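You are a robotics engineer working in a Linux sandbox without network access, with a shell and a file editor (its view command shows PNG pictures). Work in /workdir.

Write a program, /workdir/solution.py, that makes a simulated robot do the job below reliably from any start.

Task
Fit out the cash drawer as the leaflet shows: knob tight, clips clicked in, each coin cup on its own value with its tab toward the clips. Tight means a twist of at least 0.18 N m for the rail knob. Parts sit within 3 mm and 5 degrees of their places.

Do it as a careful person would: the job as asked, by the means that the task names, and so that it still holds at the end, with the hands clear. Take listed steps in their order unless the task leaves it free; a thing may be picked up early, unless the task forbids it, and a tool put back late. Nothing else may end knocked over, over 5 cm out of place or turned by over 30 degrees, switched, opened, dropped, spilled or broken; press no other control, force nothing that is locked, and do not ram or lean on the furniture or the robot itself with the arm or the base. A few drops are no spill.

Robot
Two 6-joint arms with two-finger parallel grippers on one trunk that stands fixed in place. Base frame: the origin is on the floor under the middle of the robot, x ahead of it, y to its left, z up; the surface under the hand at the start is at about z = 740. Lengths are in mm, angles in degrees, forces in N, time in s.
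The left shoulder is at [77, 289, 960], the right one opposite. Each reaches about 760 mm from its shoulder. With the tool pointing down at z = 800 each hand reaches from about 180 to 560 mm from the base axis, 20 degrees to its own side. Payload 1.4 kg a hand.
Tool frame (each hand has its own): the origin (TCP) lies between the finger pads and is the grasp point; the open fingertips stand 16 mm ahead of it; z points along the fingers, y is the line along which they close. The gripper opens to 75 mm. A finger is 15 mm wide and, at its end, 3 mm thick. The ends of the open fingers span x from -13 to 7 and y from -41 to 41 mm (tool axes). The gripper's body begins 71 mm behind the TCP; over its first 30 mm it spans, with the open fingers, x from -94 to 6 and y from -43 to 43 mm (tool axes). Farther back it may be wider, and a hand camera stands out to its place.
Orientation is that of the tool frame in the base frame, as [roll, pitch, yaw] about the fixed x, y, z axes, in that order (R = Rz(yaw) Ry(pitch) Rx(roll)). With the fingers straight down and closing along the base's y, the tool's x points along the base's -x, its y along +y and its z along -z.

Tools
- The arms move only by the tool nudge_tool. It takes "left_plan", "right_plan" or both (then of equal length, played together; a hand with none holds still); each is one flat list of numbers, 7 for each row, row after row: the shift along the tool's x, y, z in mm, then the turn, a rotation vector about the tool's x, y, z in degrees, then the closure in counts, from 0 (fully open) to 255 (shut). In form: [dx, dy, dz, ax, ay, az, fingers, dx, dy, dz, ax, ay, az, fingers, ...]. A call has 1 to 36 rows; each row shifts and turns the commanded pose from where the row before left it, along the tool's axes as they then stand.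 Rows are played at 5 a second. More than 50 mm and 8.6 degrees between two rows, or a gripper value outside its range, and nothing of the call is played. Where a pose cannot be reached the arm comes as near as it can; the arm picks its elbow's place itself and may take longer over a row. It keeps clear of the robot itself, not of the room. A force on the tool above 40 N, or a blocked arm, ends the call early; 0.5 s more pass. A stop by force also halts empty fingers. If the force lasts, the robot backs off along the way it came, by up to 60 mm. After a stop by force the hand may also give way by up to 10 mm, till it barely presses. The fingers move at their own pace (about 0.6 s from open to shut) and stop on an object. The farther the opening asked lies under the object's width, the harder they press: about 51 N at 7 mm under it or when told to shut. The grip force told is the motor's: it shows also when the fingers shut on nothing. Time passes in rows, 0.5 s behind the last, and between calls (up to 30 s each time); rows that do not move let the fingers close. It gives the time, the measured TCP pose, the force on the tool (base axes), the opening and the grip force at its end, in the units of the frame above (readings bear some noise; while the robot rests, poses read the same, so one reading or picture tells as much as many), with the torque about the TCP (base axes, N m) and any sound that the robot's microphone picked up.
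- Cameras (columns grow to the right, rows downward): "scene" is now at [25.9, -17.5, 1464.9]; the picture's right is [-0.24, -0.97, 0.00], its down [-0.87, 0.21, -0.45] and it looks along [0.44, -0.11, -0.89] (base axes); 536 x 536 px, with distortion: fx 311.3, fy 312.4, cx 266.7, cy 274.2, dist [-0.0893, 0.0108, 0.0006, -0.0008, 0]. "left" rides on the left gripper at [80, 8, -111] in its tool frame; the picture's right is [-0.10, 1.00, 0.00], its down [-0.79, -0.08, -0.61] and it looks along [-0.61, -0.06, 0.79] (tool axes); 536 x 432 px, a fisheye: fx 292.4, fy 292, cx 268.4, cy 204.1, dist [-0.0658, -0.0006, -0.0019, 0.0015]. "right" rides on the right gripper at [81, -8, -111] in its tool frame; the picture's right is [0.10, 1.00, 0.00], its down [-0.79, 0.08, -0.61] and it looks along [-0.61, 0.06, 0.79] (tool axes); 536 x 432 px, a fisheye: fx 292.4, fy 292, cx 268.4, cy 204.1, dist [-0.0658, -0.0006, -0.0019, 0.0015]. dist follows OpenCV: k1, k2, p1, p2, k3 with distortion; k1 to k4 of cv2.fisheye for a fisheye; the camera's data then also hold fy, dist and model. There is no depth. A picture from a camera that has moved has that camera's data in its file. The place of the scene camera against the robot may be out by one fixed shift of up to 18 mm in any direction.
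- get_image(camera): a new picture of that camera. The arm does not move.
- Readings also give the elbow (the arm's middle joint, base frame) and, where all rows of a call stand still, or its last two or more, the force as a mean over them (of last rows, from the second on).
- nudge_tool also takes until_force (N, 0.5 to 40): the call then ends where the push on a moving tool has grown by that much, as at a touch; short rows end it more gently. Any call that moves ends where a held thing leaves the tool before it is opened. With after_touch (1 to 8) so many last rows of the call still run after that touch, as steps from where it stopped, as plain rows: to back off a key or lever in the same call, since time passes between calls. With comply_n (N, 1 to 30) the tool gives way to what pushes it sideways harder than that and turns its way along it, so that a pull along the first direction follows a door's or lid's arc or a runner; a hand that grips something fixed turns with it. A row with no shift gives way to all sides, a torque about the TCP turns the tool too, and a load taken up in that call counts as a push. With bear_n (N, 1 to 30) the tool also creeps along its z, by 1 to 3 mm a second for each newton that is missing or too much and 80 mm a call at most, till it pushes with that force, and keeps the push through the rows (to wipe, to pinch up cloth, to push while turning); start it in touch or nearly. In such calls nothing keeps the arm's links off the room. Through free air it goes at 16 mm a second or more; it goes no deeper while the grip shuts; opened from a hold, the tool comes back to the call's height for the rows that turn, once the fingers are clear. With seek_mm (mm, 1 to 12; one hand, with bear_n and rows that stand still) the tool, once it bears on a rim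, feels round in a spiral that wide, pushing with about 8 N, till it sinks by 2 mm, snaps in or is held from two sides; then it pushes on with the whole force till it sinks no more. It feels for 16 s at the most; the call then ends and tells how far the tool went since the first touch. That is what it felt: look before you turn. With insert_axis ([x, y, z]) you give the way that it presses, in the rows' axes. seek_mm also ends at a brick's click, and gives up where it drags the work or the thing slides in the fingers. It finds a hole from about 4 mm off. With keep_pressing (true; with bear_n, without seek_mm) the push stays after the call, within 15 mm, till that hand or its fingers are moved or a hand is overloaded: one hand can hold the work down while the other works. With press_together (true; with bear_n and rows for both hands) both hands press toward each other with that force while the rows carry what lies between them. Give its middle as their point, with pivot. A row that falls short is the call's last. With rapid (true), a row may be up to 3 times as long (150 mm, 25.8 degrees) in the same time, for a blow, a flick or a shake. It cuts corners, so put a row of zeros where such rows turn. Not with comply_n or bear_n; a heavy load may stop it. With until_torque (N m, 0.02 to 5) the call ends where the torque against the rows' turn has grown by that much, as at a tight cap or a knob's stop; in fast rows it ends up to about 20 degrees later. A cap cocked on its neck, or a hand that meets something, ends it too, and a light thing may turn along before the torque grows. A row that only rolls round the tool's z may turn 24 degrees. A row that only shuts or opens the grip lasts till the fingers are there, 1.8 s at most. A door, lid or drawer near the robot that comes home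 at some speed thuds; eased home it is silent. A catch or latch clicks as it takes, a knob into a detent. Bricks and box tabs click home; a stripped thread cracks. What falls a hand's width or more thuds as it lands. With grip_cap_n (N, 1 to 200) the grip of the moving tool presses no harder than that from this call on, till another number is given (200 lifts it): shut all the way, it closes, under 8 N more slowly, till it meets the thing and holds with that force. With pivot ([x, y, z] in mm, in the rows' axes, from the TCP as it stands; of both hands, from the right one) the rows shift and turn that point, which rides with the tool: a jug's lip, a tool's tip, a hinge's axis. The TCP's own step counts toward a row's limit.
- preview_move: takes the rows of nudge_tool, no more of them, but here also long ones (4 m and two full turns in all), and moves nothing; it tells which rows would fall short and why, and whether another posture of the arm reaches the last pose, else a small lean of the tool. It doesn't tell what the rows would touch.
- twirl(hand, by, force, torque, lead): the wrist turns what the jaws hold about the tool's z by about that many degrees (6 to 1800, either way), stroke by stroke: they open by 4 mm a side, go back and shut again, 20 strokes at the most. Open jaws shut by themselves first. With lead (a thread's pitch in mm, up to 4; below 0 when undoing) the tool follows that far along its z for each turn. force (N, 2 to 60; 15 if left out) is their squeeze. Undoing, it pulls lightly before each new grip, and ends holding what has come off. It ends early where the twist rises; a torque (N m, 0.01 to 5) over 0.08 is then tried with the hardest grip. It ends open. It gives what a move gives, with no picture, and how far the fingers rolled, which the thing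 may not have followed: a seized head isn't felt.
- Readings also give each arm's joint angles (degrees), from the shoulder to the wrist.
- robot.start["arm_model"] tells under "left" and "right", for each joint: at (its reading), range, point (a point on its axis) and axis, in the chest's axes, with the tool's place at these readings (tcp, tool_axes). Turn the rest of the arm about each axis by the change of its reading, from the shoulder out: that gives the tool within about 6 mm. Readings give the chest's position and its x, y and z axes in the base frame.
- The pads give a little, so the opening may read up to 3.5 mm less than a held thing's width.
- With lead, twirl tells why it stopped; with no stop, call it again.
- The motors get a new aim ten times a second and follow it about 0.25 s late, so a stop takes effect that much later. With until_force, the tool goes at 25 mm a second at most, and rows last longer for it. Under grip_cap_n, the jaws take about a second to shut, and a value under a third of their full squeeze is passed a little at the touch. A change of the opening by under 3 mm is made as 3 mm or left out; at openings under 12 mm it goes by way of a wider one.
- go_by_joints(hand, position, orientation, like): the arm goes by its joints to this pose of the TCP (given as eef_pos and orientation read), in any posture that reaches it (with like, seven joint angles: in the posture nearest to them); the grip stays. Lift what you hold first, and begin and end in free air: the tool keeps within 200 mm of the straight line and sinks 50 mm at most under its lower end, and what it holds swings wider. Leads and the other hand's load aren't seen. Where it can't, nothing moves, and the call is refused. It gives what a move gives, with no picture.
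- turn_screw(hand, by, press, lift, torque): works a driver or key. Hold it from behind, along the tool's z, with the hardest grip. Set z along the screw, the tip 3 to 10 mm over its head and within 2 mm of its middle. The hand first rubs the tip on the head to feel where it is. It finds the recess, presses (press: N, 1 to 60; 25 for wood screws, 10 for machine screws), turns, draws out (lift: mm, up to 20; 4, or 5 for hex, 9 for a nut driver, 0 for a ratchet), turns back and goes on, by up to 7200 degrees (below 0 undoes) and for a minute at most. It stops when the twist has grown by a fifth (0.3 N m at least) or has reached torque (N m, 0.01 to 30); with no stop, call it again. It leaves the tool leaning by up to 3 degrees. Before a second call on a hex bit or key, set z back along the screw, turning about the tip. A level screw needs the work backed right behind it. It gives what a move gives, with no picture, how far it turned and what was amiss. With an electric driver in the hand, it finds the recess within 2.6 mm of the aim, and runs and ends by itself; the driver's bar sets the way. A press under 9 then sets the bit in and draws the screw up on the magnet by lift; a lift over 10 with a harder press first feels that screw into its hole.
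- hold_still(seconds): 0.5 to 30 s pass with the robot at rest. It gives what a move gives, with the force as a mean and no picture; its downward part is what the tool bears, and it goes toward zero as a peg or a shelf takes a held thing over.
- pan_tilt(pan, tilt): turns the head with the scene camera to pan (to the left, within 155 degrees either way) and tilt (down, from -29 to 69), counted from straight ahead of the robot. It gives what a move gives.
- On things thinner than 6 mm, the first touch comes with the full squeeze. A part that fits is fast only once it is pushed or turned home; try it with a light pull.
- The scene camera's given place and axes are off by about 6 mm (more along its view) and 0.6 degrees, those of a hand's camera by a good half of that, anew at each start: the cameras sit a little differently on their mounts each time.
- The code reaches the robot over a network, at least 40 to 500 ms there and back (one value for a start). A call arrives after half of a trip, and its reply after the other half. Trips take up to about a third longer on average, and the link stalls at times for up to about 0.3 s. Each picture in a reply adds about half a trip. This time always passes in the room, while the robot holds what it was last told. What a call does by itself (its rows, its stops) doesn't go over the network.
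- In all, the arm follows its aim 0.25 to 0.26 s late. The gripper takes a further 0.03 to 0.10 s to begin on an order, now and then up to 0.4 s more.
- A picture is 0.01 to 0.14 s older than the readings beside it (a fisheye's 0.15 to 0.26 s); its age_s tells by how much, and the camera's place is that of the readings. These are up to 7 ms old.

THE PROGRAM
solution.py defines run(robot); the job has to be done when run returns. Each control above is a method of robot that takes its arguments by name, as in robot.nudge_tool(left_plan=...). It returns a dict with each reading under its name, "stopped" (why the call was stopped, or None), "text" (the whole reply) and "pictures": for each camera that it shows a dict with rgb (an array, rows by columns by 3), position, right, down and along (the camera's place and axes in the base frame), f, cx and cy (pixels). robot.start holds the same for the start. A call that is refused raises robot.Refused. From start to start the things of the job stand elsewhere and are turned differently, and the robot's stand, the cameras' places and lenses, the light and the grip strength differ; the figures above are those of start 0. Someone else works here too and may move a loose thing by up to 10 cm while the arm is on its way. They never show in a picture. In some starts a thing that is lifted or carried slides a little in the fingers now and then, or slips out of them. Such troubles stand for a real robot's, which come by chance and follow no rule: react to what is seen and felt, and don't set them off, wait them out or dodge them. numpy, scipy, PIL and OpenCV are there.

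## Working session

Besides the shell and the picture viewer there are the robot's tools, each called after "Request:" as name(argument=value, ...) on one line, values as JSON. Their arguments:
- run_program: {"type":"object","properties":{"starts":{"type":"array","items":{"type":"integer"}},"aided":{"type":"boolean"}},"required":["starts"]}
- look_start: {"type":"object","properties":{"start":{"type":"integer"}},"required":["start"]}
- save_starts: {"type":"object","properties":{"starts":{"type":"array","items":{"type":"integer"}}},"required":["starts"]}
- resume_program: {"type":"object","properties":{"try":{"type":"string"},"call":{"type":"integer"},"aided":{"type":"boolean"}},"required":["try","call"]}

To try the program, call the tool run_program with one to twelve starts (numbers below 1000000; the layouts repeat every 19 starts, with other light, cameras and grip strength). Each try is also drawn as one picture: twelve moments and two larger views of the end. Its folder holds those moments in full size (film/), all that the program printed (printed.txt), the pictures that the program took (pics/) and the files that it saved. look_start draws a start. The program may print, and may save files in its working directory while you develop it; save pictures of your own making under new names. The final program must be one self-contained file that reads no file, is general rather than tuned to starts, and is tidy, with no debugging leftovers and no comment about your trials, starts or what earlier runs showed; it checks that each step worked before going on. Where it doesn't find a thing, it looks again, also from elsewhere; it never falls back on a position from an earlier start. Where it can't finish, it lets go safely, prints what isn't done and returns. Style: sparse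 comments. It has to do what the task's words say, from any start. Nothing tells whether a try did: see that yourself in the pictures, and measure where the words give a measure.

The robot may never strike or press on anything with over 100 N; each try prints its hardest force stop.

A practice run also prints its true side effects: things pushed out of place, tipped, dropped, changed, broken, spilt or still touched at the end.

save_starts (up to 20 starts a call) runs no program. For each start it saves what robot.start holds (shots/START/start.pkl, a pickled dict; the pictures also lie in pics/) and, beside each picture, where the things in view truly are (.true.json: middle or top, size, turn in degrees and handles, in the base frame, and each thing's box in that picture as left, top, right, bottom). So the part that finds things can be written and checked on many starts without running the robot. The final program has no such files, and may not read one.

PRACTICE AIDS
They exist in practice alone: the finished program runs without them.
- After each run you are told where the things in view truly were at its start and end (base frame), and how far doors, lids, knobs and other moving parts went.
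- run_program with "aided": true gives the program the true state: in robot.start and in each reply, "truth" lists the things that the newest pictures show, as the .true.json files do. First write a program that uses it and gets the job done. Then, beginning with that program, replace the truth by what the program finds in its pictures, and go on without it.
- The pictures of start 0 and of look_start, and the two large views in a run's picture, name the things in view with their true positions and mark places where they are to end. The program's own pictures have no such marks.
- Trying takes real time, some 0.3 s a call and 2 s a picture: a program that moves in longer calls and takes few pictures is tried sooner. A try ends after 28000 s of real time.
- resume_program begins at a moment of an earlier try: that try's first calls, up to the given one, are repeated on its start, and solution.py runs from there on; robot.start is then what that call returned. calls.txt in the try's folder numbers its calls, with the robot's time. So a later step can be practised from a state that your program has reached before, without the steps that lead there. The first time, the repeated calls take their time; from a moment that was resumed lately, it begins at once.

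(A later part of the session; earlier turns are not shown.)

Request:
run_program(starts=[81,82,83,84,85,86,87,88,89,90,91,96])

```text
start 81: the program ran to its end; ended at 1170 s after 595 calls; force stops 0; side effects: none; picture: runs/049_start81/film.png
truly, at the start (base frame, mm): note divider middle [390.0, 225.0, 774.0], turned -90.0 degrees; note divider middle [390.0, 265.0, 774.0], turned -90.0 degrees; note divider middle [390.0, 305.0, 774.0], turned -90.0 degrees; clip rail middle [475.0, 410.0, 767.0], turned 0.0 degrees; coin cup middle [515.0, -330.0, 780.0], turned -90.0 degrees; coin cup middle [422.0, -232.0, 780.0], turned 75.0 degrees; coin cup middle [658.0, -368.0, 776.0], turned 4.0 degrees; coin cup middle [563.0, -420.0, 780.0], turned -84.0 degrees; coin cup middle [435.0, -330.0, 780.0], turned -90.0 degrees; coin cup middle [461.0, -435.0, 777.0], turned -116.0 degrees; coin cup middle [361.0, -410.0, 780.0], turned 79.0 degrees; coin cup middle [558.0, -219.0, 780.0], turned -92.0 degrees; rail knob middle [407.0, 350.0, 767.0], turned -29.0 degrees; note clip middle [653.0, 109.0, 758.0], turned 6.0 degrees; note clip middle [574.0, 310.0, 787.0], turned -90.0 degrees; note clip middle [575.0, 266.0, 787.0], turned -90.0 degrees
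truly, at the end (base frame, mm): note divider middle [516.0, -67.0, 778.0], turned -90.0 degrees; note divider middle [516.0, 8.0, 778.0], turned -90.0 degrees; note divider middle [516.0, 84.0, 778.0], turned -90.0 degrees; clip rail middle [591.0, 9.0, 803.0], turned -90.0 degrees; coin cup middle [425.0, 123.0, 784.0], turned -89.0 degrees; coin cup middle [425.0, 46.0, 784.0], turned -90.0 degrees; coin cup middle [425.0, -29.0, 784.0], turned -90.0 degrees; coin cup middle [425.0, -104.0, 784.0], turned -90.0 degrees; coin cup middle [373.0, 123.0, 784.0], turned -91.0 degrees; coin cup middle [373.0, 47.0, 784.0], turned -90.0 degrees; coin cup middle [374.0, -28.0, 784.0], turned -90.0 degrees; coin cup middle [374.0, -103.0, 784.0], turned -90.0 degrees; rail knob middle [591.0, 9.0, 821.0], turned -95.0 degrees; note clip middle [555.0, -104.0, 794.0], turned -90.0 degrees; note clip middle [555.0, 121.0, 794.0], turned -90.0 degrees; note clip middle [555.0, 46.0, 794.0], turned -90.0 degrees
The drawer is fitted out.

start 82: the program ran to its end; ended at 868 s after 517 calls; force stops 0; side effects: none; picture: runs/049_start82/film.png
truly, at the start (base frame, mm): note divider middle [240.0, 175.0, 774.0], turned -90.0 degrees; note divider middle [240.0, 215.0, 774.0], turned -90.0 degrees; note divider middle [240.0, 255.0, 774.0], turned -90.0 degrees; clip rail middle [325.0, 360.0, 767.0], turned 0.0 degrees; coin cup middle [395.0, -387.0, 780.0], turned -157.0 degrees; coin cup middle [282.0, -314.0, 780.0], turned -130.0 degrees; coin cup middle [432.0, -484.0, 777.0], turned -113.0 degrees; coin cup middle [205.0, -275.0, 780.0], turned -90.0 degrees; coin cup middle [299.0, -523.0, 763.0], turned 174.0 degrees; coin cup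 middle [479.0, -277.0, 780.0], turned -172.0 degrees; coin cup middle [216.0, -438.0, 780.0], turned -62.0 degrees; coin cup middle [365.0, -275.0, 780.0], turned -90.0 degrees; rail knob middle [235.0, 305.0, 767.0], turned -90.0 degrees; note clip middle [425.0, 304.0, 787.0], turned -90.0 degrees; note clip middle [424.0, 260.0, 787.0], turned -90.0 degrees; note clip middle [425.0, 216.0, 787.0], turned -90.0 degrees
truly, at the end (base frame, mm): note divider middle [366.0, -115.0, 778.0], turned -90.0 degrees; note divider middle [366.0, -40.0, 778.0], turned -90.0 degrees; note divider middle [365.0, 35.0, 778.0], turned -90.0 degrees; clip rail middle [439.0, -40.0, 803.0], turned -90.0 degrees; coin cup middle [273.0, 72.0, 784.0], turned -90.0 degrees; coin cup middle [274.0, -3.0, 784.0], turned -90.0 degrees; coin cup middle [274.0, -78.0, 784.0], turned -90.0 degrees; coin cup middle [274.0, -154.0, 784.0], turned -90.0 degrees; coin cup middle [222.0, 72.0, 784.0], turned -90.0 degrees; coin cup middle [222.0, -3.0, 784.0], turned -90.0 degrees; coin cup middle [221.0, -78.0, 784.0], turned -90.0 degrees; coin cup middle [223.0, -152.0, 784.0], turned -90.0 degrees; rail knob middle [439.0, -40.0, 821.0], turned -38.0 degrees; note clip middle [403.0, 72.0, 794.0], turned -90.0 degrees; note clip middle [403.0, -3.0, 794.0], turned -90.0 degrees; note clip middle [404.0, -77.0, 794.0], turned -90.0 degrees
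The drawer is fitted out.

start 83: the program ran to its end; ended at 1041 s after 575 calls; force stops 0; side effects: none; picture: runs/049_start83/film.png
truly, at the start (base frame, mm): note divider middle [390.0, 175.0, 774.0], turned -90.0 degrees; note divider middle [390.0, 215.0, 774.0], turned -90.0 degrees; note divider middle [390.0, 255.0, 774.0], turned -90.0 degrees; clip rail middle [475.0, 360.0, 767.0], turned 0.0 degrees; coin cup middle [515.0, -380.0, 780.0], turned -90.0 degrees; coin cup middle [440.0, -303.0, 780.0], turned -4.0 degrees; coin cup middle [436.0, -486.0, 776.0], turned 50.0 degrees; coin cup middle [355.0, -275.0, 780.0], turned -90.0 degrees; coin cup middle [394.0, -382.0, 780.0], turned -161.0 degrees; coin cup middle [591.0, -307.0, 780.0], turned -73.0 degrees; coin cup middle [613.0, -404.0, 780.0], turned -3.0 degrees; coin cup middle [515.0, -275.0, 780.0], turned -90.0 degrees; rail knob middle [385.0, 305.0, 767.0], turned -90.0 degrees; note clip middle [575.0, 304.0, 787.0], turned -90.0 degrees; note clip middle [574.0, 260.0, 787.0], turned -90.0 degrees; note clip middle [575.0, 216.0, 787.0], turned -90.0 degrees
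truly, at the end (base frame, mm): note divider middle [516.0, -115.0, 778.0], turned -90.0 degrees; note divider middle [516.0, -39.0, 778.0], turned -90.0 degrees; note divider middle [516.0, 36.0, 778.0], turned -90.0 degrees; clip rail middle [590.0, -39.0, 803.0], turned -90.0 degrees; coin cup middle [424.0, 74.0, 784.0], turned -89.0 degrees; coin cup middle [425.0, -2.0, 784.0], turned -90.0 degrees; coin cup middle [425.0, -78.0, 784.0], turned -90.0 degrees; coin cup middle [424.0, -154.0, 784.0], turned -90.0 degrees; coin cup middle [372.0, 72.0, 784.0], turned -90.0 degrees; coin cup middle [373.0, -2.0, 784.0], turned -90.0 degrees; coin cup middle [372.0, -77.0, 784.0], turned -90.0 degrees; coin cup middle [372.0, -154.0, 784.0], turned -90.0 degrees; rail knob middle [590.0, -39.0, 821.0], turned -142.0 degrees; note clip middle [554.0, 73.0, 794.0], turned -90.0 degrees; note clip middle [554.0, -2.0, 794.0], turned -90.0 degrees; note clip middle [554.0, -77.0, 794.0], turned -89.0 degrees
rail: it slipped out
The drawer is fitted out.

start 84: the program ran to its end; ended at 977 s after 567 calls; force stops 0; side effects: none; picture: runs/049_start84/film.png
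truly, at the start (base frame, mm): note divider middle [340.0, 125.0, 774.0], turned -90.0 degrees; note divider middle [340.0, 165.0, 774.0], turned -90.0 degrees; note divider middle [340.0, 205.0, 774.0], turned -90.0 degrees; clip rail middle [425.0, 310.0, 767.0], turned 0.0 degrees; coin cup middle [435.0, -532.0, 777.0], turned 22.0 degrees; coin cup middle [385.0, -325.0, 780.0], turned -90.0 degrees; coin cup middle [545.0, -430.0, 780.0], turned -90.0 degrees; coin cup middle [306.0, -304.0, 780.0], turned -52.0 degrees; coin cup middle [385.0, -430.0, 780.0], turned -90.0 degrees; coin cup middle [475.0, -327.0, 780.0], turned -135.0 degrees; coin cup middle [300.0, -483.0, 780.0], turned 126.0 degrees; coin cup middle [604.0, -506.0, 777.0], turned -7.0 degrees; rail knob middle [434.0, 218.0, 767.0], turned 82.0 degrees; note clip middle [525.0, 254.0, 787.0], turned -90.0 degrees; note clip middle [524.0, 210.0, 787.0], turned -90.0 degrees; note clip middle [459.0, 115.0, 764.0], turned -50.0 degrees
truly, at the end (base frame, mm): note divider middle [466.0, -165.0, 778.0], turned -90.0 degrees; note divider middle [466.0, -91.0, 778.0], turned -90.0 degrees; note divider middle [466.0, -15.0, 778.0], turned -90.0 degrees; clip rail middle [540.0, -91.0, 803.0], turned -90.0 degrees; coin cup middle [374.0, 21.0, 784.0], turned -90.0 degrees; coin cup middle [373.0, -54.0, 784.0], turned -90.0 degrees; coin cup middle [374.0, -129.0, 784.0], turned -90.0 degrees; coin cup middle [372.0, -203.0, 784.0], turned -90.0 degrees; coin cup middle [321.0, 22.0, 784.0], turned -90.0 degrees; coin cup middle [323.0, -52.0, 784.0], turned -90.0 degrees; coin cup middle [322.0, -127.0, 784.0], turned -90.0 degrees; coin cup middle [321.0, -202.0, 784.0], turned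 -90.0 degrees; rail knob middle [540.0, -90.0, 821.0], turned 29.0 degrees; note clip middle [504.0, 22.0, 794.0], turned -90.0 degrees; note clip middle [504.0, -53.0, 794.0], turned -90.0 degrees; note clip middle [504.0, -128.0, 794.0], turned -90.0 degrees
clip: it has slid in the fingers
The drawer is fitted out.

start 85: the program ran to its end; ended at 996 s after 520 calls; force stops 0; side effects: none; picture: runs/049_start85/film.png
truly, at the start (base frame, mm): note divider middle [340.0, 75.0, 774.0], turned -90.0 degrees; note divider middle [340.0, 115.0, 774.0], turned -90.0 degrees; note divider middle [340.0, 155.0, 774.0], turned -90.0 degrees; clip rail middle [425.0, 260.0, 767.0], turned 0.0 degrees; coin cup middle [580.0, -363.0, 780.0], turned -53.0 degrees; coin cup middle [342.0, -581.0, 778.0], turned 85.0 degrees; coin cup middle [567.0, -514.0, 780.0], turned -143.0 degrees; coin cup middle [305.0, -375.0, 780.0], turned -90.0 degrees; coin cup middle [371.0, -455.0, 780.0], turned -92.0 degrees; coin cup middle [455.0, -587.0, 776.0], turned -52.0 degrees; coin cup middle [305.0, -480.0, 780.0], turned -90.0 degrees; coin cup middle [420.0, -350.0, 780.0], turned 118.0 degrees; rail knob middle [295.0, 216.0, 767.0], turned -22.0 degrees; note clip middle [525.0, 204.0, 787.0], turned -90.0 degrees; note clip middle [524.0, 160.0, 787.0], turned -90.0 degrees; note clip middle [525.0, 116.0, 787.0], turned -90.0 degrees
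truly, at the end (base frame, mm): note divider middle [466.0, -215.0, 778.0], turned -90.0 degrees; note divider middle [466.0, -140.0, 778.0], turned -90.0 degrees; note divider middle [466.0, -65.0, 778.0], turned -90.0 degrees; clip rail middle [539.0, -140.0, 803.0], turned -90.0 degrees; coin cup middle [374.0, -28.0, 784.0], turned -90.0 degrees; coin cup middle [373.0, -103.0, 784.0], turned -90.0 degrees; coin cup middle [374.0, -178.0, 784.0], turned -90.0 degrees; coin cup middle [372.0, -253.0, 784.0], turned -90.0 degrees; coin cup middle [321.0, -27.0, 784.0], turned -90.0 degrees; coin cup middle [322.0, -103.0, 784.0], turned -90.0 degrees; coin cup middle [321.0, -177.0, 784.0], turned -90.0 degrees; coin cup middle [321.0, -252.0, 784.0], turned -90.0 degrees; rail knob middle [540.0, -140.0, 821.0], turned -86.0 degrees; note clip middle [503.0, -27.0, 794.0], turned -90.0 degrees; note clip middle [503.0, -102.0, 794.0], turned -90.0 degrees; note clip middle [503.0, -177.0, 794.0], turned -90.0 degrees
The drawer is fitted out.

start 86: the program ran to its end; ended at 1128 s after 604 calls; force stops 1, the hardest at 40 N; side effects: none; picture: runs/049_start86/film.png
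truly, at the start (base frame, mm): note divider middle [340.0, 275.0, 774.0], turned -90.0 degrees; note divider middle [340.0, 315.0, 774.0], turned -90.0 degrees; note divider middle [340.0, 355.0, 774.0], turned -90.0 degrees; clip rail middle [425.0, 460.0, 767.0], turned 0.0 degrees; coin cup middle [461.0, -381.0, 778.0], turned -95.0 degrees; coin cup middle [402.0, -189.0, 780.0], turned 89.0 degrees; coin cup middle [473.0, -274.0, 780.0], turned 111.0 degrees; coin cup middle [305.0, -175.0, 780.0], turned -90.0 degrees; coin cup middle [558.0, -324.0, 780.0], turned 1.0 degrees; coin cup middle [580.0, -155.0, 780.0], turned -52.0 degrees; coin cup middle [298.0, -266.0, 780.0], turned 119.0 degrees; coin cup middle [465.0, -175.0, 780.0], turned -90.0 degrees; rail knob middle [335.0, 405.0, 767.0], turned -90.0 degrees; note clip middle [525.0, 404.0, 787.0], turned -90.0 degrees; note clip middle [564.0, 239.0, 760.0], turned -74.0 degrees; note clip middle [479.0, 294.0, 764.0], turned 135.0 degrees
truly, at the end (base frame, mm): note divider middle [466.0, -15.0, 778.0], turned -90.0 degrees; note divider middle [466.0, 59.0, 778.0], turned -90.0 degrees; note divider middle [466.0, 134.0, 778.0], turned -90.0 degrees; clip rail middle [541.0, 60.0, 803.0], turned -90.0 degrees; coin cup middle [374.0, 172.0, 784.0], turned -90.0 degrees; coin cup middle [374.0, 96.0, 784.0], turned -90.0 degrees; coin cup middle [375.0, 21.0, 784.0], turned -90.0 degrees; coin cup middle [375.0, -53.0, 784.0], turned -90.0 degrees; coin cup middle [323.0, 173.0, 784.0], turned -91.0 degrees; coin cup middle [323.0, 97.0, 784.0], turned -89.0 degrees; coin cup middle [322.0, 22.0, 784.0], turned -90.0 degrees; coin cup middle [324.0, -53.0, 784.0], turned -90.0 degrees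; rail knob middle [540.0, 59.0, 821.0], turned 173.0 degrees; note clip middle [505.0, 172.0, 794.0], turned -89.0 degrees; note clip middle [505.0, -53.0, 794.0], turned -90.0 degrees; note clip middle [505.0, 97.0, 794.0], turned -90.0 degrees
clip: the other hand can't make it out
The drawer is fitted out.

start 87: the program ran to its end; ended at 952 s after 523 calls; force stops 0; side effects: none; picture: runs/049_start87/film.png
truly, at the start (base frame, mm): note divider middle [340.0, 225.0, 774.0], turned -90.0 degrees; note divider middle [340.0, 265.0, 774.0], turned -90.0 degrees; note divider middle [340.0, 305.0, 774.0], turned -90.0 degrees; clip rail middle [425.0, 410.0, 767.0], turned 0.0 degrees; coin cup middle [465.0, -330.0, 780.0], turned -90.0 degrees; coin cup middle [550.0, -398.0, 780.0], turned -134.0 degrees; coin cup middle [461.0, -435.0, 777.0], turned -82.0 degrees; coin cup middle [305.0, -225.0, 780.0], turned -90.0 degrees; coin cup middle [385.0, -330.0, 780.0], turned -90.0 degrees; coin cup middle [558.0, -217.0, 780.0], turned 158.0 degrees; coin cup middle [309.0, -371.0, 780.0], turned 108.0 degrees; coin cup middle [415.0, -222.0, 780.0], turned 66.0 degrees; rail knob middle [445.0, 338.0, 767.0], turned 87.0 degrees; note clip middle [525.0, 354.0, 787.0], turned -90.0 degrees; note clip middle [524.0, 310.0, 787.0], turned -90.0 degrees; note clip middle [525.0, 266.0, 787.0], turned -90.0 degrees
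truly, at the end (base frame, mm): note divider middle [466.0, -66.0, 778.0], turned -90.0 degrees; note divider middle [466.0, 9.0, 778.0], turned -90.0 degrees; note divider middle [466.0, 84.0, 778.0], turned -90.0 degrees; clip rail middle [540.0, 9.0, 803.0], turned -90.0 degrees; coin cup middle [375.0, 123.0, 784.0], turned -90.0 degrees; coin cup middle [375.0, 47.0, 784.0], turned -90.0 degrees; coin cup middle [374.0, -29.0, 784.0], turned -90.0 degrees; coin cup middle [374.0, -102.0, 784.0], turned -90.0 degrees; coin cup middle [322.0, 123.0, 784.0], turned -90.0 degrees; coin cup middle [322.0, 47.0, 784.0], turned -90.0 degrees; coin cup middle [322.0, -27.0, 784.0], turned -90.0 degrees; coin cup middle [322.0, -102.0, 784.0], turned -90.0 degrees; rail knob middle [540.0, 9.0, 821.0], turned 18.0 degrees; note clip middle [504.0, 121.0, 794.0], turned -89.0 degrees; note clip middle [504.0, 46.0, 794.0], turned -90.0 degrees; note clip middle [505.0, -29.0, 794.0], turned -90.0 degrees
The drawer is fitted out.

start 88: the program ran to its end; ended at 791 s after 497 calls; force stops 0; side effects: none; picture: runs/049_start88/film.png
truly, at the start (base frame, mm): note divider middle [290.0, 275.0, 774.0], turned -90.0 degrees; note divider middle [290.0, 315.0, 774.0], turned -90.0 degrees; note divider middle [290.0, 355.0, 774.0], turned -90.0 degrees; clip rail middle [375.0, 460.0, 767.0], turned 0.0 degrees; coin cup middle [526.0, -371.0, 780.0], turned -32.0 degrees; coin cup middle [289.0, -164.0, 780.0], turned -44.0 degrees; coin cup middle [514.0, -274.0, 780.0], turned 58.0 degrees; coin cup middle [255.0, -270.0, 780.0], turned 24.0 degrees; coin cup middle [399.0, -324.0, 780.0], turned 51.0 degrees; coin cup middle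 [503.0, -142.0, 780.0], turned 24.0 degrees; coin cup middle [260.0, -385.0, 777.0], turned 30.0 degrees; coin cup middle [415.0, -175.0, 780.0], turned -90.0 degrees; rail knob middle [593.0, 205.0, 753.0], turned -42.0 degrees; note clip middle [475.0, 404.0, 787.0], turned -90.0 degrees; note clip middle [474.0, 360.0, 787.0], turned -90.0 degrees; note clip middle [475.0, 316.0, 787.0], turned -90.0 degrees
truly, at the end (base frame, mm): note divider middle [415.0, -15.0, 778.0], turned -90.0 degrees; note divider middle [415.0, 59.0, 778.0], turned -90.0 degrees; note divider middle [415.0, 134.0, 778.0], turned -90.0 degrees; clip rail middle [489.0, 59.0, 803.0], turned -90.0 degrees; coin cup middle [323.0, 172.0, 784.0], turned -89.0 degrees; coin cup middle [322.0, 98.0, 784.0], turned -90.0 degrees; coin cup middle [323.0, 21.0, 784.0], turned -90.0 degrees; coin cup middle [322.0, -53.0, 784.0], turned -90.0 degrees; coin cup middle [271.0, 172.0, 784.0], turned -90.0 degrees; coin cup middle [272.0, 97.0, 784.0], turned -90.0 degrees; coin cup middle [271.0, 22.0, 784.0], turned -90.0 degrees; coin cup middle [271.0, -53.0, 784.0], turned -90.0 degrees; rail knob middle [489.0, 60.0, 821.0], turned 90.0 degrees; note clip middle [453.0, 172.0, 794.0], turned -90.0 degrees; note clip middle [453.0, 97.0, 794.0], turned -90.0 degrees; note clip middle [453.0, 22.0, 794.0], turned -90.0 degrees
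white cup: it is not in sight
The drawer is fitted out.

start 89: the program ran to its end; ended at 779 s after 523 calls; force stops 0; side effects: none; picture: runs/049_start89/film.png
truly, at the start (base frame, mm): note divider middle [290.0, 125.0, 774.0], turned -90.0 degrees; note divider middle [290.0, 165.0, 774.0], turned -90.0 degrees; note divider middle [290.0, 205.0, 774.0], turned -90.0 degrees; clip rail middle [375.0, 310.0, 767.0], turned 0.0 degrees; coin cup middle [526.0, -510.0, 780.0], turned 173.0 degrees; coin cup middle [335.0, -325.0, 780.0], turned -90.0 degrees; coin cup middle [424.0, -536.0, 776.0], turned 129.0 degrees; coin cup middle [298.0, -520.0, 780.0], turned 34.0 degrees; coin cup middle [352.0, -430.0, 780.0], turned -150.0 degrees; coin cup middle [536.0, -343.0, 780.0], turned 169.0 degrees; coin cup middle [257.0, -325.0, 780.0], turned 128.0 degrees; coin cup middle [449.0, -389.0, 780.0], turned -104.0 degrees; rail knob middle [384.0, 237.0, 767.0], turned -161.0 degrees; note clip middle [475.0, 254.0, 787.0], turned -90.0 degrees; note clip middle [474.0, 210.0, 787.0], turned -90.0 degrees; note clip middle [475.0, 166.0, 787.0], turned -90.0 degrees
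truly, at the end (base frame, mm): note divider middle [416.0, -165.0, 778.0], turned -90.0 degrees; note divider middle [416.0, -90.0, 778.0], turned 90.0 degrees; note divider middle [416.0, -15.0, 778.0], turned -90.0 degrees; clip rail middle [489.0, -90.0, 803.0], turned -90.0 degrees; coin cup middle [323.0, 21.0, 784.0], turned -90.0 degrees; coin cup middle [323.0, -54.0, 784.0], turned -90.0 degrees; coin cup middle [323.0, -128.0, 784.0], turned -90.0 degrees; coin cup middle [324.0, -205.0, 784.0], turned -90.0 degrees; coin cup middle [271.0, 21.0, 784.0], turned -90.0 degrees; coin cup middle [271.0, -54.0, 784.0], turned -90.0 degrees; coin cup middle [271.0, -128.0, 784.0], turned -90.0 degrees; coin cup middle [272.0, -203.0, 784.0], turned -90.0 degrees; rail knob middle [490.0, -90.0, 821.0], turned 127.0 degrees; note clip middle [453.0, 22.0, 794.0], turned -89.0 degrees; note clip middle [453.0, -53.0, 794.0], turned -89.0 degrees; note clip middle [453.0, -127.0, 794.0], turned -90.0 degrees
divider: out of reach
divider: out of reach
The drawer is fitted out.

start 90: the program ran to its end; ended at 1029 s after 564 calls; force stops 0; side effects: none; picture: runs/049_start90/film.png
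truly, at the start (base frame, mm): note divider middle [340.0, 225.0, 774.0], turned -90.0 degrees; note divider middle [340.0, 265.0, 774.0], turned -90.0 degrees; note divider middle [340.0, 305.0, 774.0], turned -90.0 degrees; clip rail middle [425.0, 410.0, 767.0], turned 0.0 degrees; coin cup middle [465.0, -330.0, 780.0], turned -90.0 degrees; coin cup middle [435.0, -226.0, 780.0], turned 44.0 degrees; coin cup middle [558.0, -321.0, 780.0], turned -146.0 degrees; coin cup middle [307.0, -241.0, 780.0], turned 66.0 degrees; coin cup middle [506.0, -417.0, 780.0], turned -77.0 degrees; coin cup middle [545.0, -225.0, 780.0], turned -90.0 degrees; coin cup middle [309.0, -436.0, 776.0], turned -10.0 degrees; coin cup middle [376.0, -341.0, 780.0], turned 155.0 degrees; rail knob middle [448.0, 325.0, 767.0], turned -2.0 degrees; note clip middle [525.0, 354.0, 787.0], turned -90.0 degrees; note clip middle [524.0, 310.0, 787.0], turned -90.0 degrees; note clip middle [600.0, 222.0, 759.0], turned 3.0 degrees
truly, at the end (base frame, mm): note divider middle [466.0, -65.0, 778.0], turned -90.0 degrees; note divider middle [466.0, 10.0, 778.0], turned -90.0 degrees; note divider middle [466.0, 85.0, 778.0], turned -90.0 degrees; clip rail middle [540.0, 10.0, 803.0], turned -90.0 degrees; coin cup middle [374.0, 124.0, 784.0], turned -90.0 degrees; coin cup middle [373.0, 47.0, 784.0], turned -90.0 degrees; coin cup middle [373.0, -27.0, 784.0], turned -90.0 degrees; coin cup middle [374.0, -102.0, 784.0], turned -90.0 degrees; coin cup middle [322.0, 124.0, 784.0], turned -90.0 degrees; coin cup middle [322.0, 48.0, 784.0], turned -91.0 degrees; coin cup middle [322.0, -27.0, 784.0], turned -90.0 degrees; coin cup middle [322.0, -102.0, 784.0], turned -90.0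 degrees; rail knob middle [540.0, 10.0, 821.0], turned -55.0 degrees; note clip middle [504.0, 122.0, 794.0], turned -90.0 degrees; note clip middle [504.0, 47.0, 794.0], turned -90.0 degrees; note clip middle [503.0, -103.0, 794.0], turned -89.0 degrees
clip: it has slid in the fingers
The drawer is fitted out.

start 91: the program ran to its end; ended at 1234 s after 559 calls; force stops 0; side effects: none; picture: runs/049_start91/film.png
truly, at the start (base frame, mm): note divider middle [340.0, 225.0, 774.0], turned -90.0 degrees; note divider middle [340.0, 265.0, 774.0], turned -90.0 degrees; note divider middle [340.0, 305.0, 774.0], turned -90.0 degrees; clip rail middle [425.0, 410.0, 767.0], turned 0.0 degrees; coin cup middle [289.0, -322.0, 780.0], turned 82.0 degrees; coin cup middle [399.0, -199.0, 780.0], turned 90.0 degrees; coin cup middle [551.0, -406.0, 780.0], turned 127.0 degrees; coin cup middle [305.0, -225.0, 780.0], turned -90.0 degrees; coin cup middle [541.0, -299.0, 780.0], turned 67.0 degrees; coin cup middle [344.0, -418.0, 780.0], turned -81.0 degrees; coin cup middle [430.0, -433.0, 777.0], turned -80.0 degrees; coin cup middle [545.0, -201.0, 780.0], turned -24.0 degrees; rail knob middle [395.0, 362.0, 767.0], turned -14.0 degrees; note clip middle [525.0, 354.0, 787.0], turned -90.0 degrees; note clip middle [521.0, 315.0, 764.0], turned 94.0 degrees; note clip middle [525.0, 266.0, 787.0], turned -90.0 degrees
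truly, at the end (base frame, mm): note divider middle [466.0, -66.0, 778.0], turned -90.0 degrees; note divider middle [466.0, 9.0, 778.0], turned -90.0 degrees; note divider middle [466.0, 84.0, 778.0], turned -90.0 degrees; clip rail middle [540.0, 9.0, 803.0], turned -90.0 degrees; coin cup middle [375.0, 123.0, 784.0], turned -90.0 degrees; coin cup middle [374.0, 46.0, 784.0], turned -89.0 degrees; coin cup middle [375.0, -29.0, 784.0], turned -90.0 degrees; coin cup middle [374.0, -104.0, 784.0], turned -90.0 degrees; coin cup middle [322.0, 122.0, 784.0], turned -90.0 degrees; coin cup middle [323.0, 47.0, 784.0], turned -90.0 degrees; coin cup middle [323.0, -28.0, 784.0], turned -90.0 degrees; coin cup middle [323.0, -103.0, 784.0], turned -90.0 degrees; rail knob middle [540.0, 9.0, 821.0], turned -81.0 degrees; note clip middle [504.0, 122.0, 794.0], turned -90.0 degrees; note clip middle [504.0, -103.0, 794.0], turned -90.0 degrees; note clip middle [504.0, 46.0, 794.0], turned -89.0 degrees
The drawer is fitted out.

start 96: the program ran to its end; ended at 850 s after 527 calls; force stops 0; side effects: none; picture: runs/049_start96/film.png
truly, at the start (base frame, mm): note divider middle [240.0, 75.0, 774.0], turned -90.0 degrees; note divider middle [240.0, 115.0, 774.0], turned -90.0 degrees; note divider middle [240.0, 155.0, 774.0], turned -90.0 degrees; clip rail middle [325.0, 260.0, 767.0], turned 0.0 degrees; coin cup middle [354.0, -466.0, 780.0], turned 178.0 degrees; coin cup middle [389.0, -586.0, 776.0], turned -13.0 degrees; coin cup middle [445.0, -480.0, 780.0], turned -90.0 degrees; coin cup middle [205.0, -375.0, 780.0], turned -90.0 degrees; coin cup middle [207.0, -587.0, 776.0], turned 71.0 degrees; coin cup middle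 [484.0, -379.0, 780.0], turned -53.0 degrees; coin cup middle [205.0, -480.0, 780.0], turned -90.0 degrees; coin cup middle [365.0, -375.0, 780.0], turned -90.0 degrees; rail knob middle [331.0, 44.0, 767.0], turned -157.0 degrees; note clip middle [425.0, 204.0, 787.0], turned -90.0 degrees; note clip middle [424.0, 160.0, 787.0], turned -90.0 degrees; note clip middle [425.0, 116.0, 787.0], turned -90.0 degrees
truly, at the end (base frame, mm): note divider middle [365.0, -215.0, 778.0], turned -90.0 degrees; note divider middle [366.0, -140.0, 778.0], turned -90.0 degrees; note divider middle [366.0, -66.0, 778.0], turned -90.0 degrees; clip rail middle [440.0, -140.0, 803.0], turned -90.0 degrees; coin cup middle [274.0, -26.0, 784.0], turned -90.0 degrees; coin cup middle [273.0, -103.0, 784.0], turned -90.0 degrees; coin cup middle [274.0, -178.0, 784.0], turned -90.0 degrees; coin cup middle [273.0, -254.0, 784.0], turned -91.0 degrees; coin cup middle [223.0, -27.0, 784.0], turned -90.0 degrees; coin cup middle [221.0, -103.0, 784.0], turned -90.0 degrees; coin cup middle [221.0, -177.0, 784.0], turned -90.0 degrees; coin cup middle [223.0, -252.0, 784.0], turned -90.0 degrees; rail knob middle [440.0, -140.0, 821.0], turned 154.0 degrees; note clip middle [403.0, -28.0, 794.0], turned -90.0 degrees; note clip middle [403.0, -103.0, 794.0], turned -90.0 degrees; note clip middle [404.0, -178.0, 794.0], turned -90.0 degrees
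rail: it does not go in
The drawer is fitted out.
```

```bash
cd /workdir && cmp solution.py final_049.py && for s in 81 82 83 84 85 86 87 88 89 90 91 96; do cmp solution.py runs/049_start$s/solution.py; done; echo "same file in all tries"; ls runs/049_start81 runs/049_start81/film; python - <<'E'
import cv2
im=cv2.imread('/workdir/runs/049_start81/film.png'); print(im.shape)
E
cat > t54.py <<'E'
import numpy as np
# true end middles (x, y): dividers, rail, cups, knob, clips
D={
81:([(516,-67),(516,8),(516,84)],(591,9),[(425,123),(425,46),(425,-29),(425,-104),(373,123),(373,47),(374,-28),(374,-103)],(591,9),[(555,-104),(555,121),(555,46)]),
82:([(366,-115),(366,-40),(365,35)],(439,-40),[(273,72),(274,-3),(274,-78),(274,-154),(222,72),(222,-3),(221,-78),(223,-152)],(439,-40),[(403,72),(403,-3),(404,-77)]),
83:([(516,-115),(516,-39),(516,36)],(590,-39),[(424,74),(425,-2),(425,-78),(424,-154),(372,72),(373,-2),(372,-77),(372,-154)],(590,-39),[(554,73),(554,-2),(554,-77)]),
84:([(466,-165),(466,-91),(466,-15)],(540,-91),[(374,21),(373,-54),(374,-129),(372,-203),(321,22),(323,-52),(322,-127),(321,-202)],(540,-90),[(504,22),(504,-53),(504,-128)]),
85:([(466,-215),(466,-140),(466,-65)],(539,-140),[(374,-28),(373,-103),(374,-178),(372,-253),(321,-27),(322,-103),(321,-177),(321,-252)],(540,-140),[(503,-27),(503,-102),(503,-177)]),
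86:([(466,-15),(466,59),(466,134)],(541,60),[(374,172),(374,96),(375,21),(375,-53),(323,173),(323,97),(322,22),(324,-53)],(540,59),[(505,172),(505,-53),(505,97)]),
87:([(466,-66),(466,9),(466,84)],(540,9),[(375,123),(375,47),(374,-29),(374,-102),(322,123),(322,47),(322,-27),(322,-102)],(540,9),[(504,121),(504,46),(505,-29)]),
88:([(415,-15),(415,59),(415,134)],(489,59),[(323,172),(322,98),(323,21),(322,-53),(271,172),(272,97),(271,22),(271,-53)],(489,60),[(453,172),(453,97),(453,22)]),
89:([(416,-165),(416,-90),(416,-15)],(489,-90),[(323,21),(323,-54),(323,-128),(324,-205),(271,21),(271,-54),(271,-128),(272,-203)],(490,-90),[(453,22),(453,-53),(453,-127)]),
90:([(466,-65),(466,10),(466,85)],(540,10),[(374,124),(373,47),(373,-27),(374,-102),(322,124),(322,48),(322,-27),(322,-102)],(540,10),[(504,122),(504,47),(503,-103)]),
91:([(466,-66),(466,9),(466,84)],(540,9),[(375,123),(374,46),(375,-29),(374,-104),(322,122),(323,47),(323,-28),(323,-103)],(540,9),[(504,122),(504,-103),(504,46)]),
96:([(365,-215),(366,-140),(366,-66)],(440,-140),[(274,-26),(273,-103),(274,-178),(273,-254),(223,-27),(221,-103),(221,-177),(223,-252)],(440,-140),[(403,-28),(403,-103),(404,-178)]),
}
cols=np.array([112.5,37.5,-37.5,-112.5])
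cup=np.array([(x,y) for x in (-166,-218) for y in cols])
for s,(d,r,c,k,cl) in D.items():
    k=np.array(k,float)
    e=lambda a,b: np.linalg.norm(np.array(a)-k-b,axis=-1).max()
    print(s,'div %.1f rail %.1f cups %.1f clips %.1f'%(e(d,[(-74.5,y) for y in (-75,0,75)]),e(r,(0,0)),e(c,cup),max(np.hypot(p[0]-k[0]+36,np.abs(p[1]-k[1]-cols).min()) for p in cl)))
E
python t54.py; grep -n "CUP_ROWS =" -A2 solution.py
```

```text
same file in all tries
runs/049_start81:
calls.txt
film
film.png
pics
printed.txt
solution.py

runs/049_start81/film:
00_0s.png
01_33s.png
02_95s.png
03_143s.png
04_203s.png
05_289s.png
06_359s.png
07_508s.png
08_715s.png
09_892s.png
10_1042s.png
11_1170s.png
(1000, 1280, 3)
81 div 1.1 rail 0.0 cups 1.5 clips 0.5
82 div 1.5 rail 0.0 cups 2.1 clips 1.1
83 div 1.1 rail 0.0 cups 2.5 clips 0.5
84 div 1.1 rail 1.0 cups 2.1 clips 0.5
85 div 0.5 rail 1.0 cups 2.1 clips 1.1
86 div 1.1 rail 1.4 cups 2.1 clips 1.1
87 div 0.5 rail 0.0 cups 1.8 clips 1.1
88 div 1.1 rail 1.0 cups 1.5 clips 0.5
89 div 0.5 rail 1.0 cups 2.5 clips 1.1
90 div 0.5 rail 0.0 cups 1.5 clips 1.1
91 div 0.5 rail 0.0 cups 1.8 clips 0.5
96 div 1.1 rail 0.0 cups 1.8 clips 1.1
638:CUP_ROWS = ((-52.3, ("white", "grey", "red", "blue")), (-103.4, ("orange", "green", "yellow", "purple")))
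639-
640-
```

View /workdir/runs/049_start86/film.png

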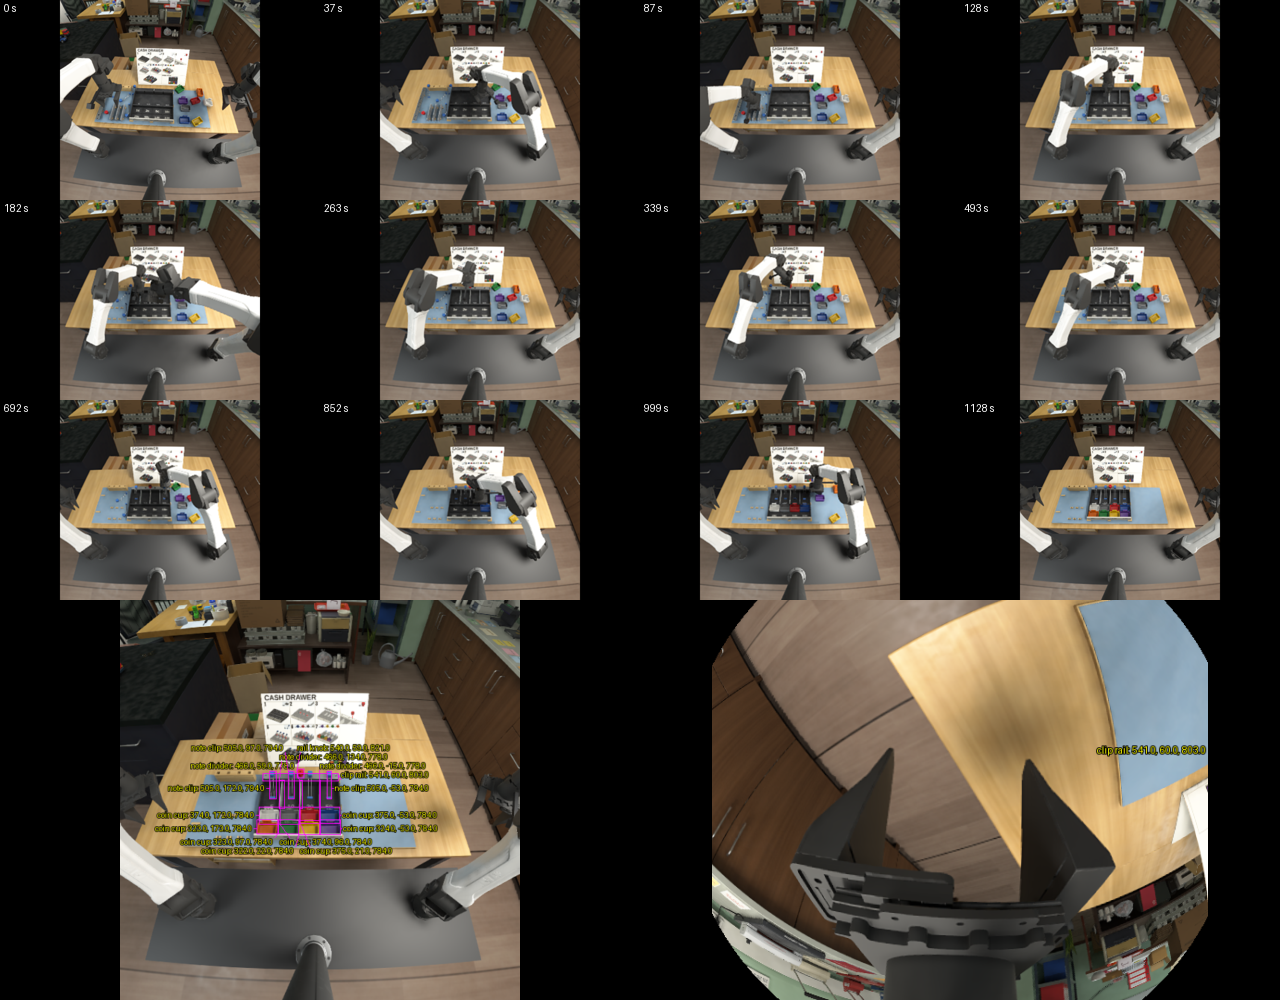

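```bash
cd /workdir && python - <<'E'
import cv2,glob,numpy as np
rows=[]
for s in (81,82,83,84,85,86,87,88,89,90,91,96):
    files=sorted(glob.glob(f'runs/049_start{s}/pics/*.png'),key=lambda f:int(f.split('/')[-1].split('_')[0]))
    ims=[]
    for f in (files[-3],files[-1]):
        im=cv2.imread(f)[::-1,::-1].copy()
        im=(255*(im/255.)**.75).astype(np.uint8)[100:432,40:496]
        im=np.ascontiguousarray(im); cv2.putText(im,str(s),(5,25),0,.8,(0,255,255),2); ims.append(im)
    rows.append(np.hstack(ims))
cv2.imwrite('v/end1.png',np.vstack([np.hstack(rows[i:i+2]) for i in range(0,6,2)]))
cv2.imwrite('v/end2.png',np.vstack([np.hstack(rows[i:i+2]) for i in range(6,12,2)]))
E
echo ok; grep -n "open(\|import os\|pickle\|log(\|truth" solution.py
```

```text
ok
830:        logs = np.log(np.asarray(rgb, np.float32) + 8)
865:        colours = colours[np.abs(np.log(colours / colours[:, 1:2] / usual)).max(1) < 0.07]
868:    logs = np.log(soft * gain.astype(np.float32) + 10)
871:    view.light = logs[..., 1] - math.log(COLOURS[PAINT["mat"], 1] + 10)
875:# Hue, its tolerance and the least chroma, in the plane of log(red / green) and log(blue / green).
986:    light = np.log(view.smooth[at][seen].max(1) + 10)
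1072:            found.append((abs(math.log(share / 1.5)), uv))
2415:                found += [(tilt ** 2 / 400 + costs[k:k + run].max() - 14 * math.log(run), arm, W[k:k + run])
```

View /workdir/v/end1.png

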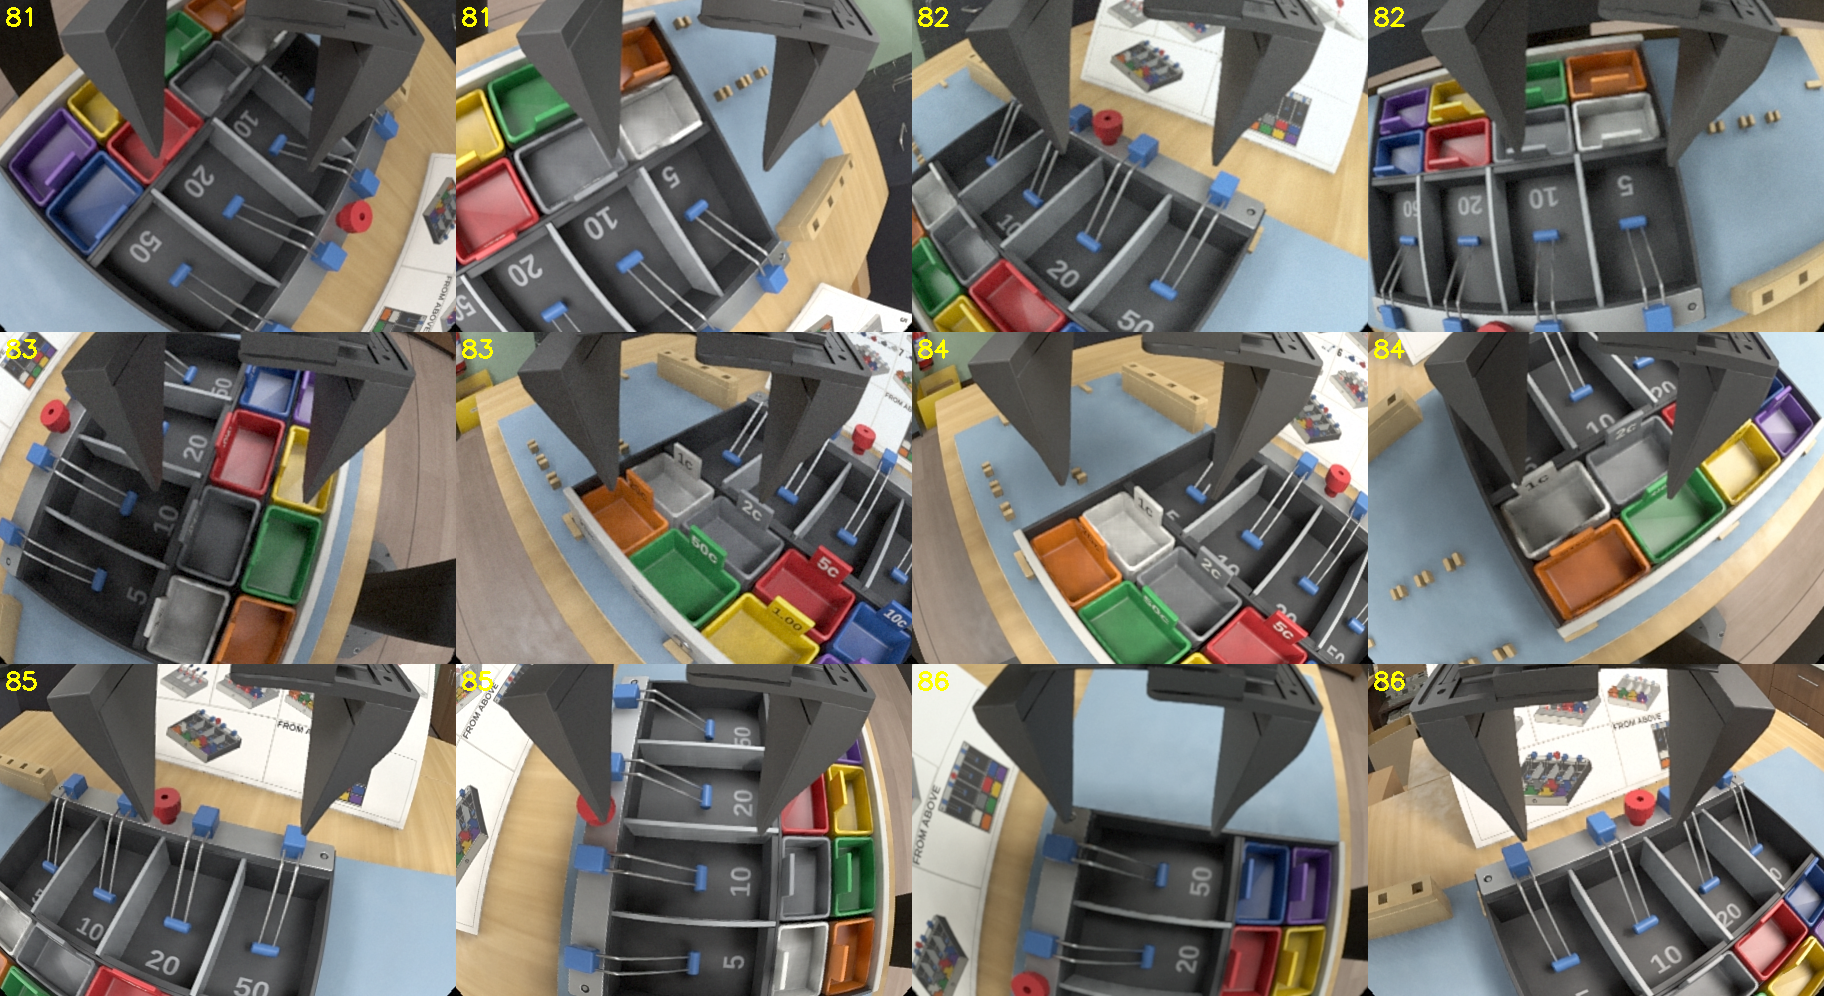

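View /workdir/v/end2.png

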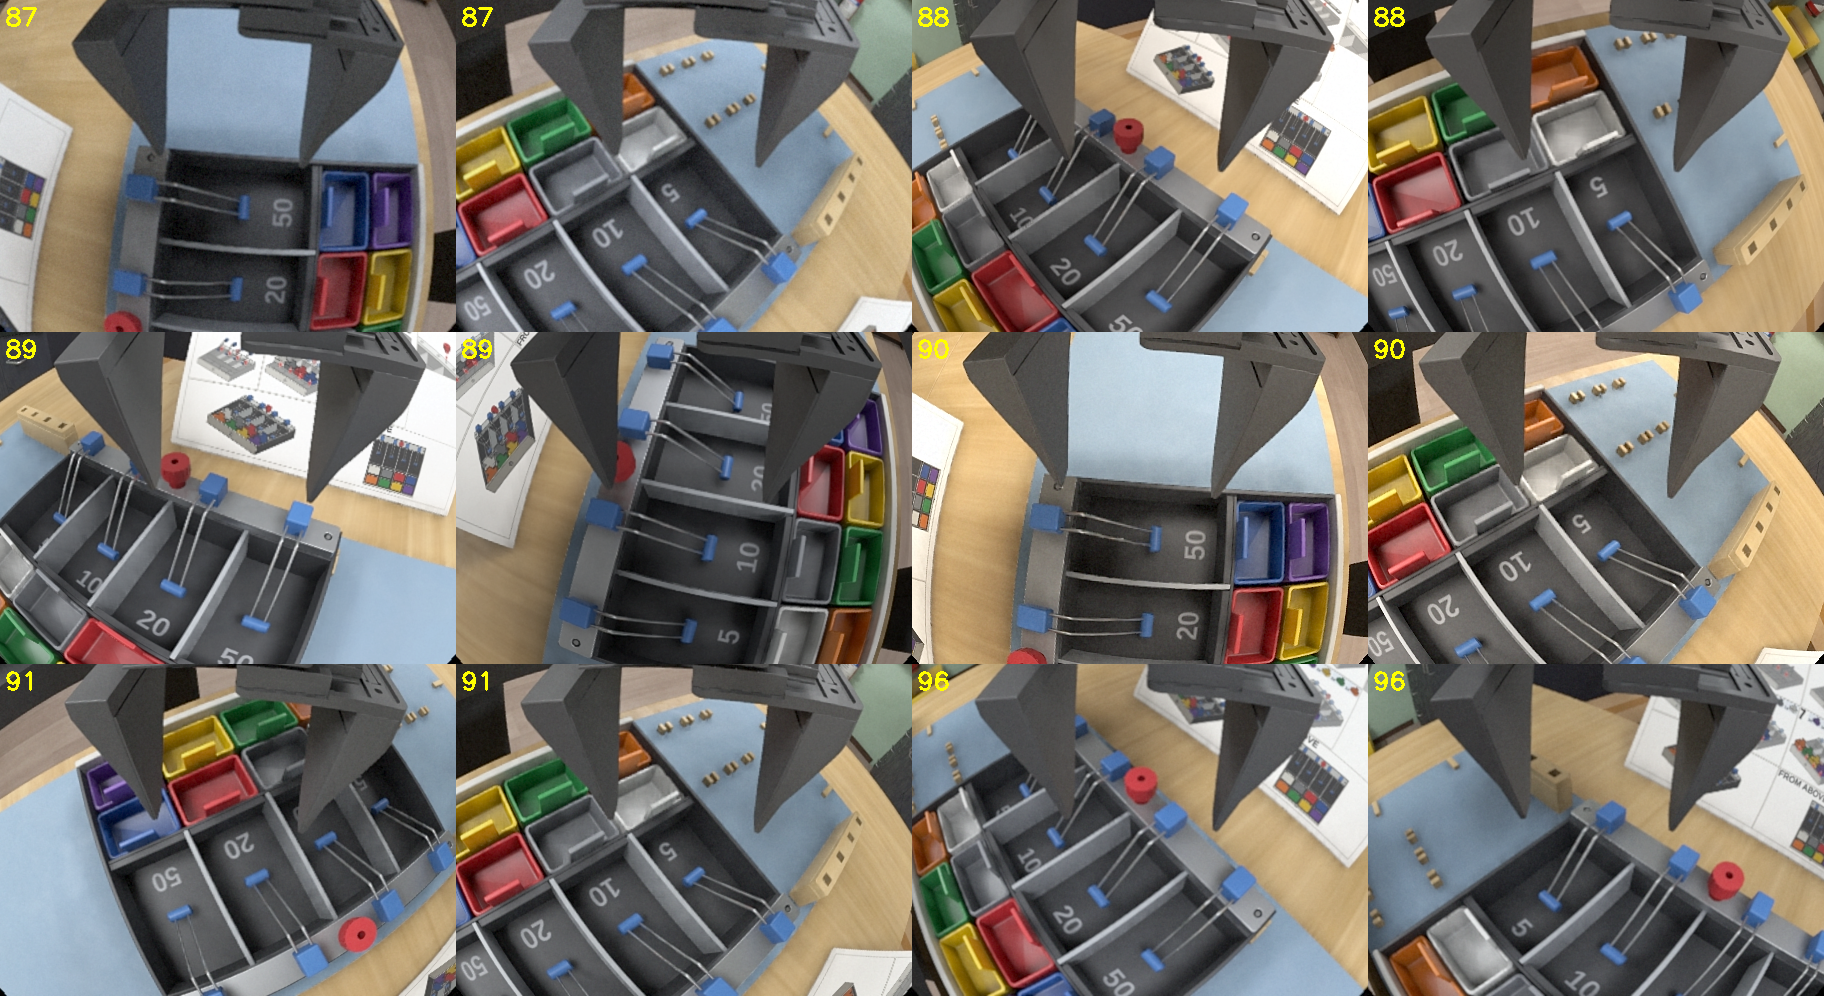

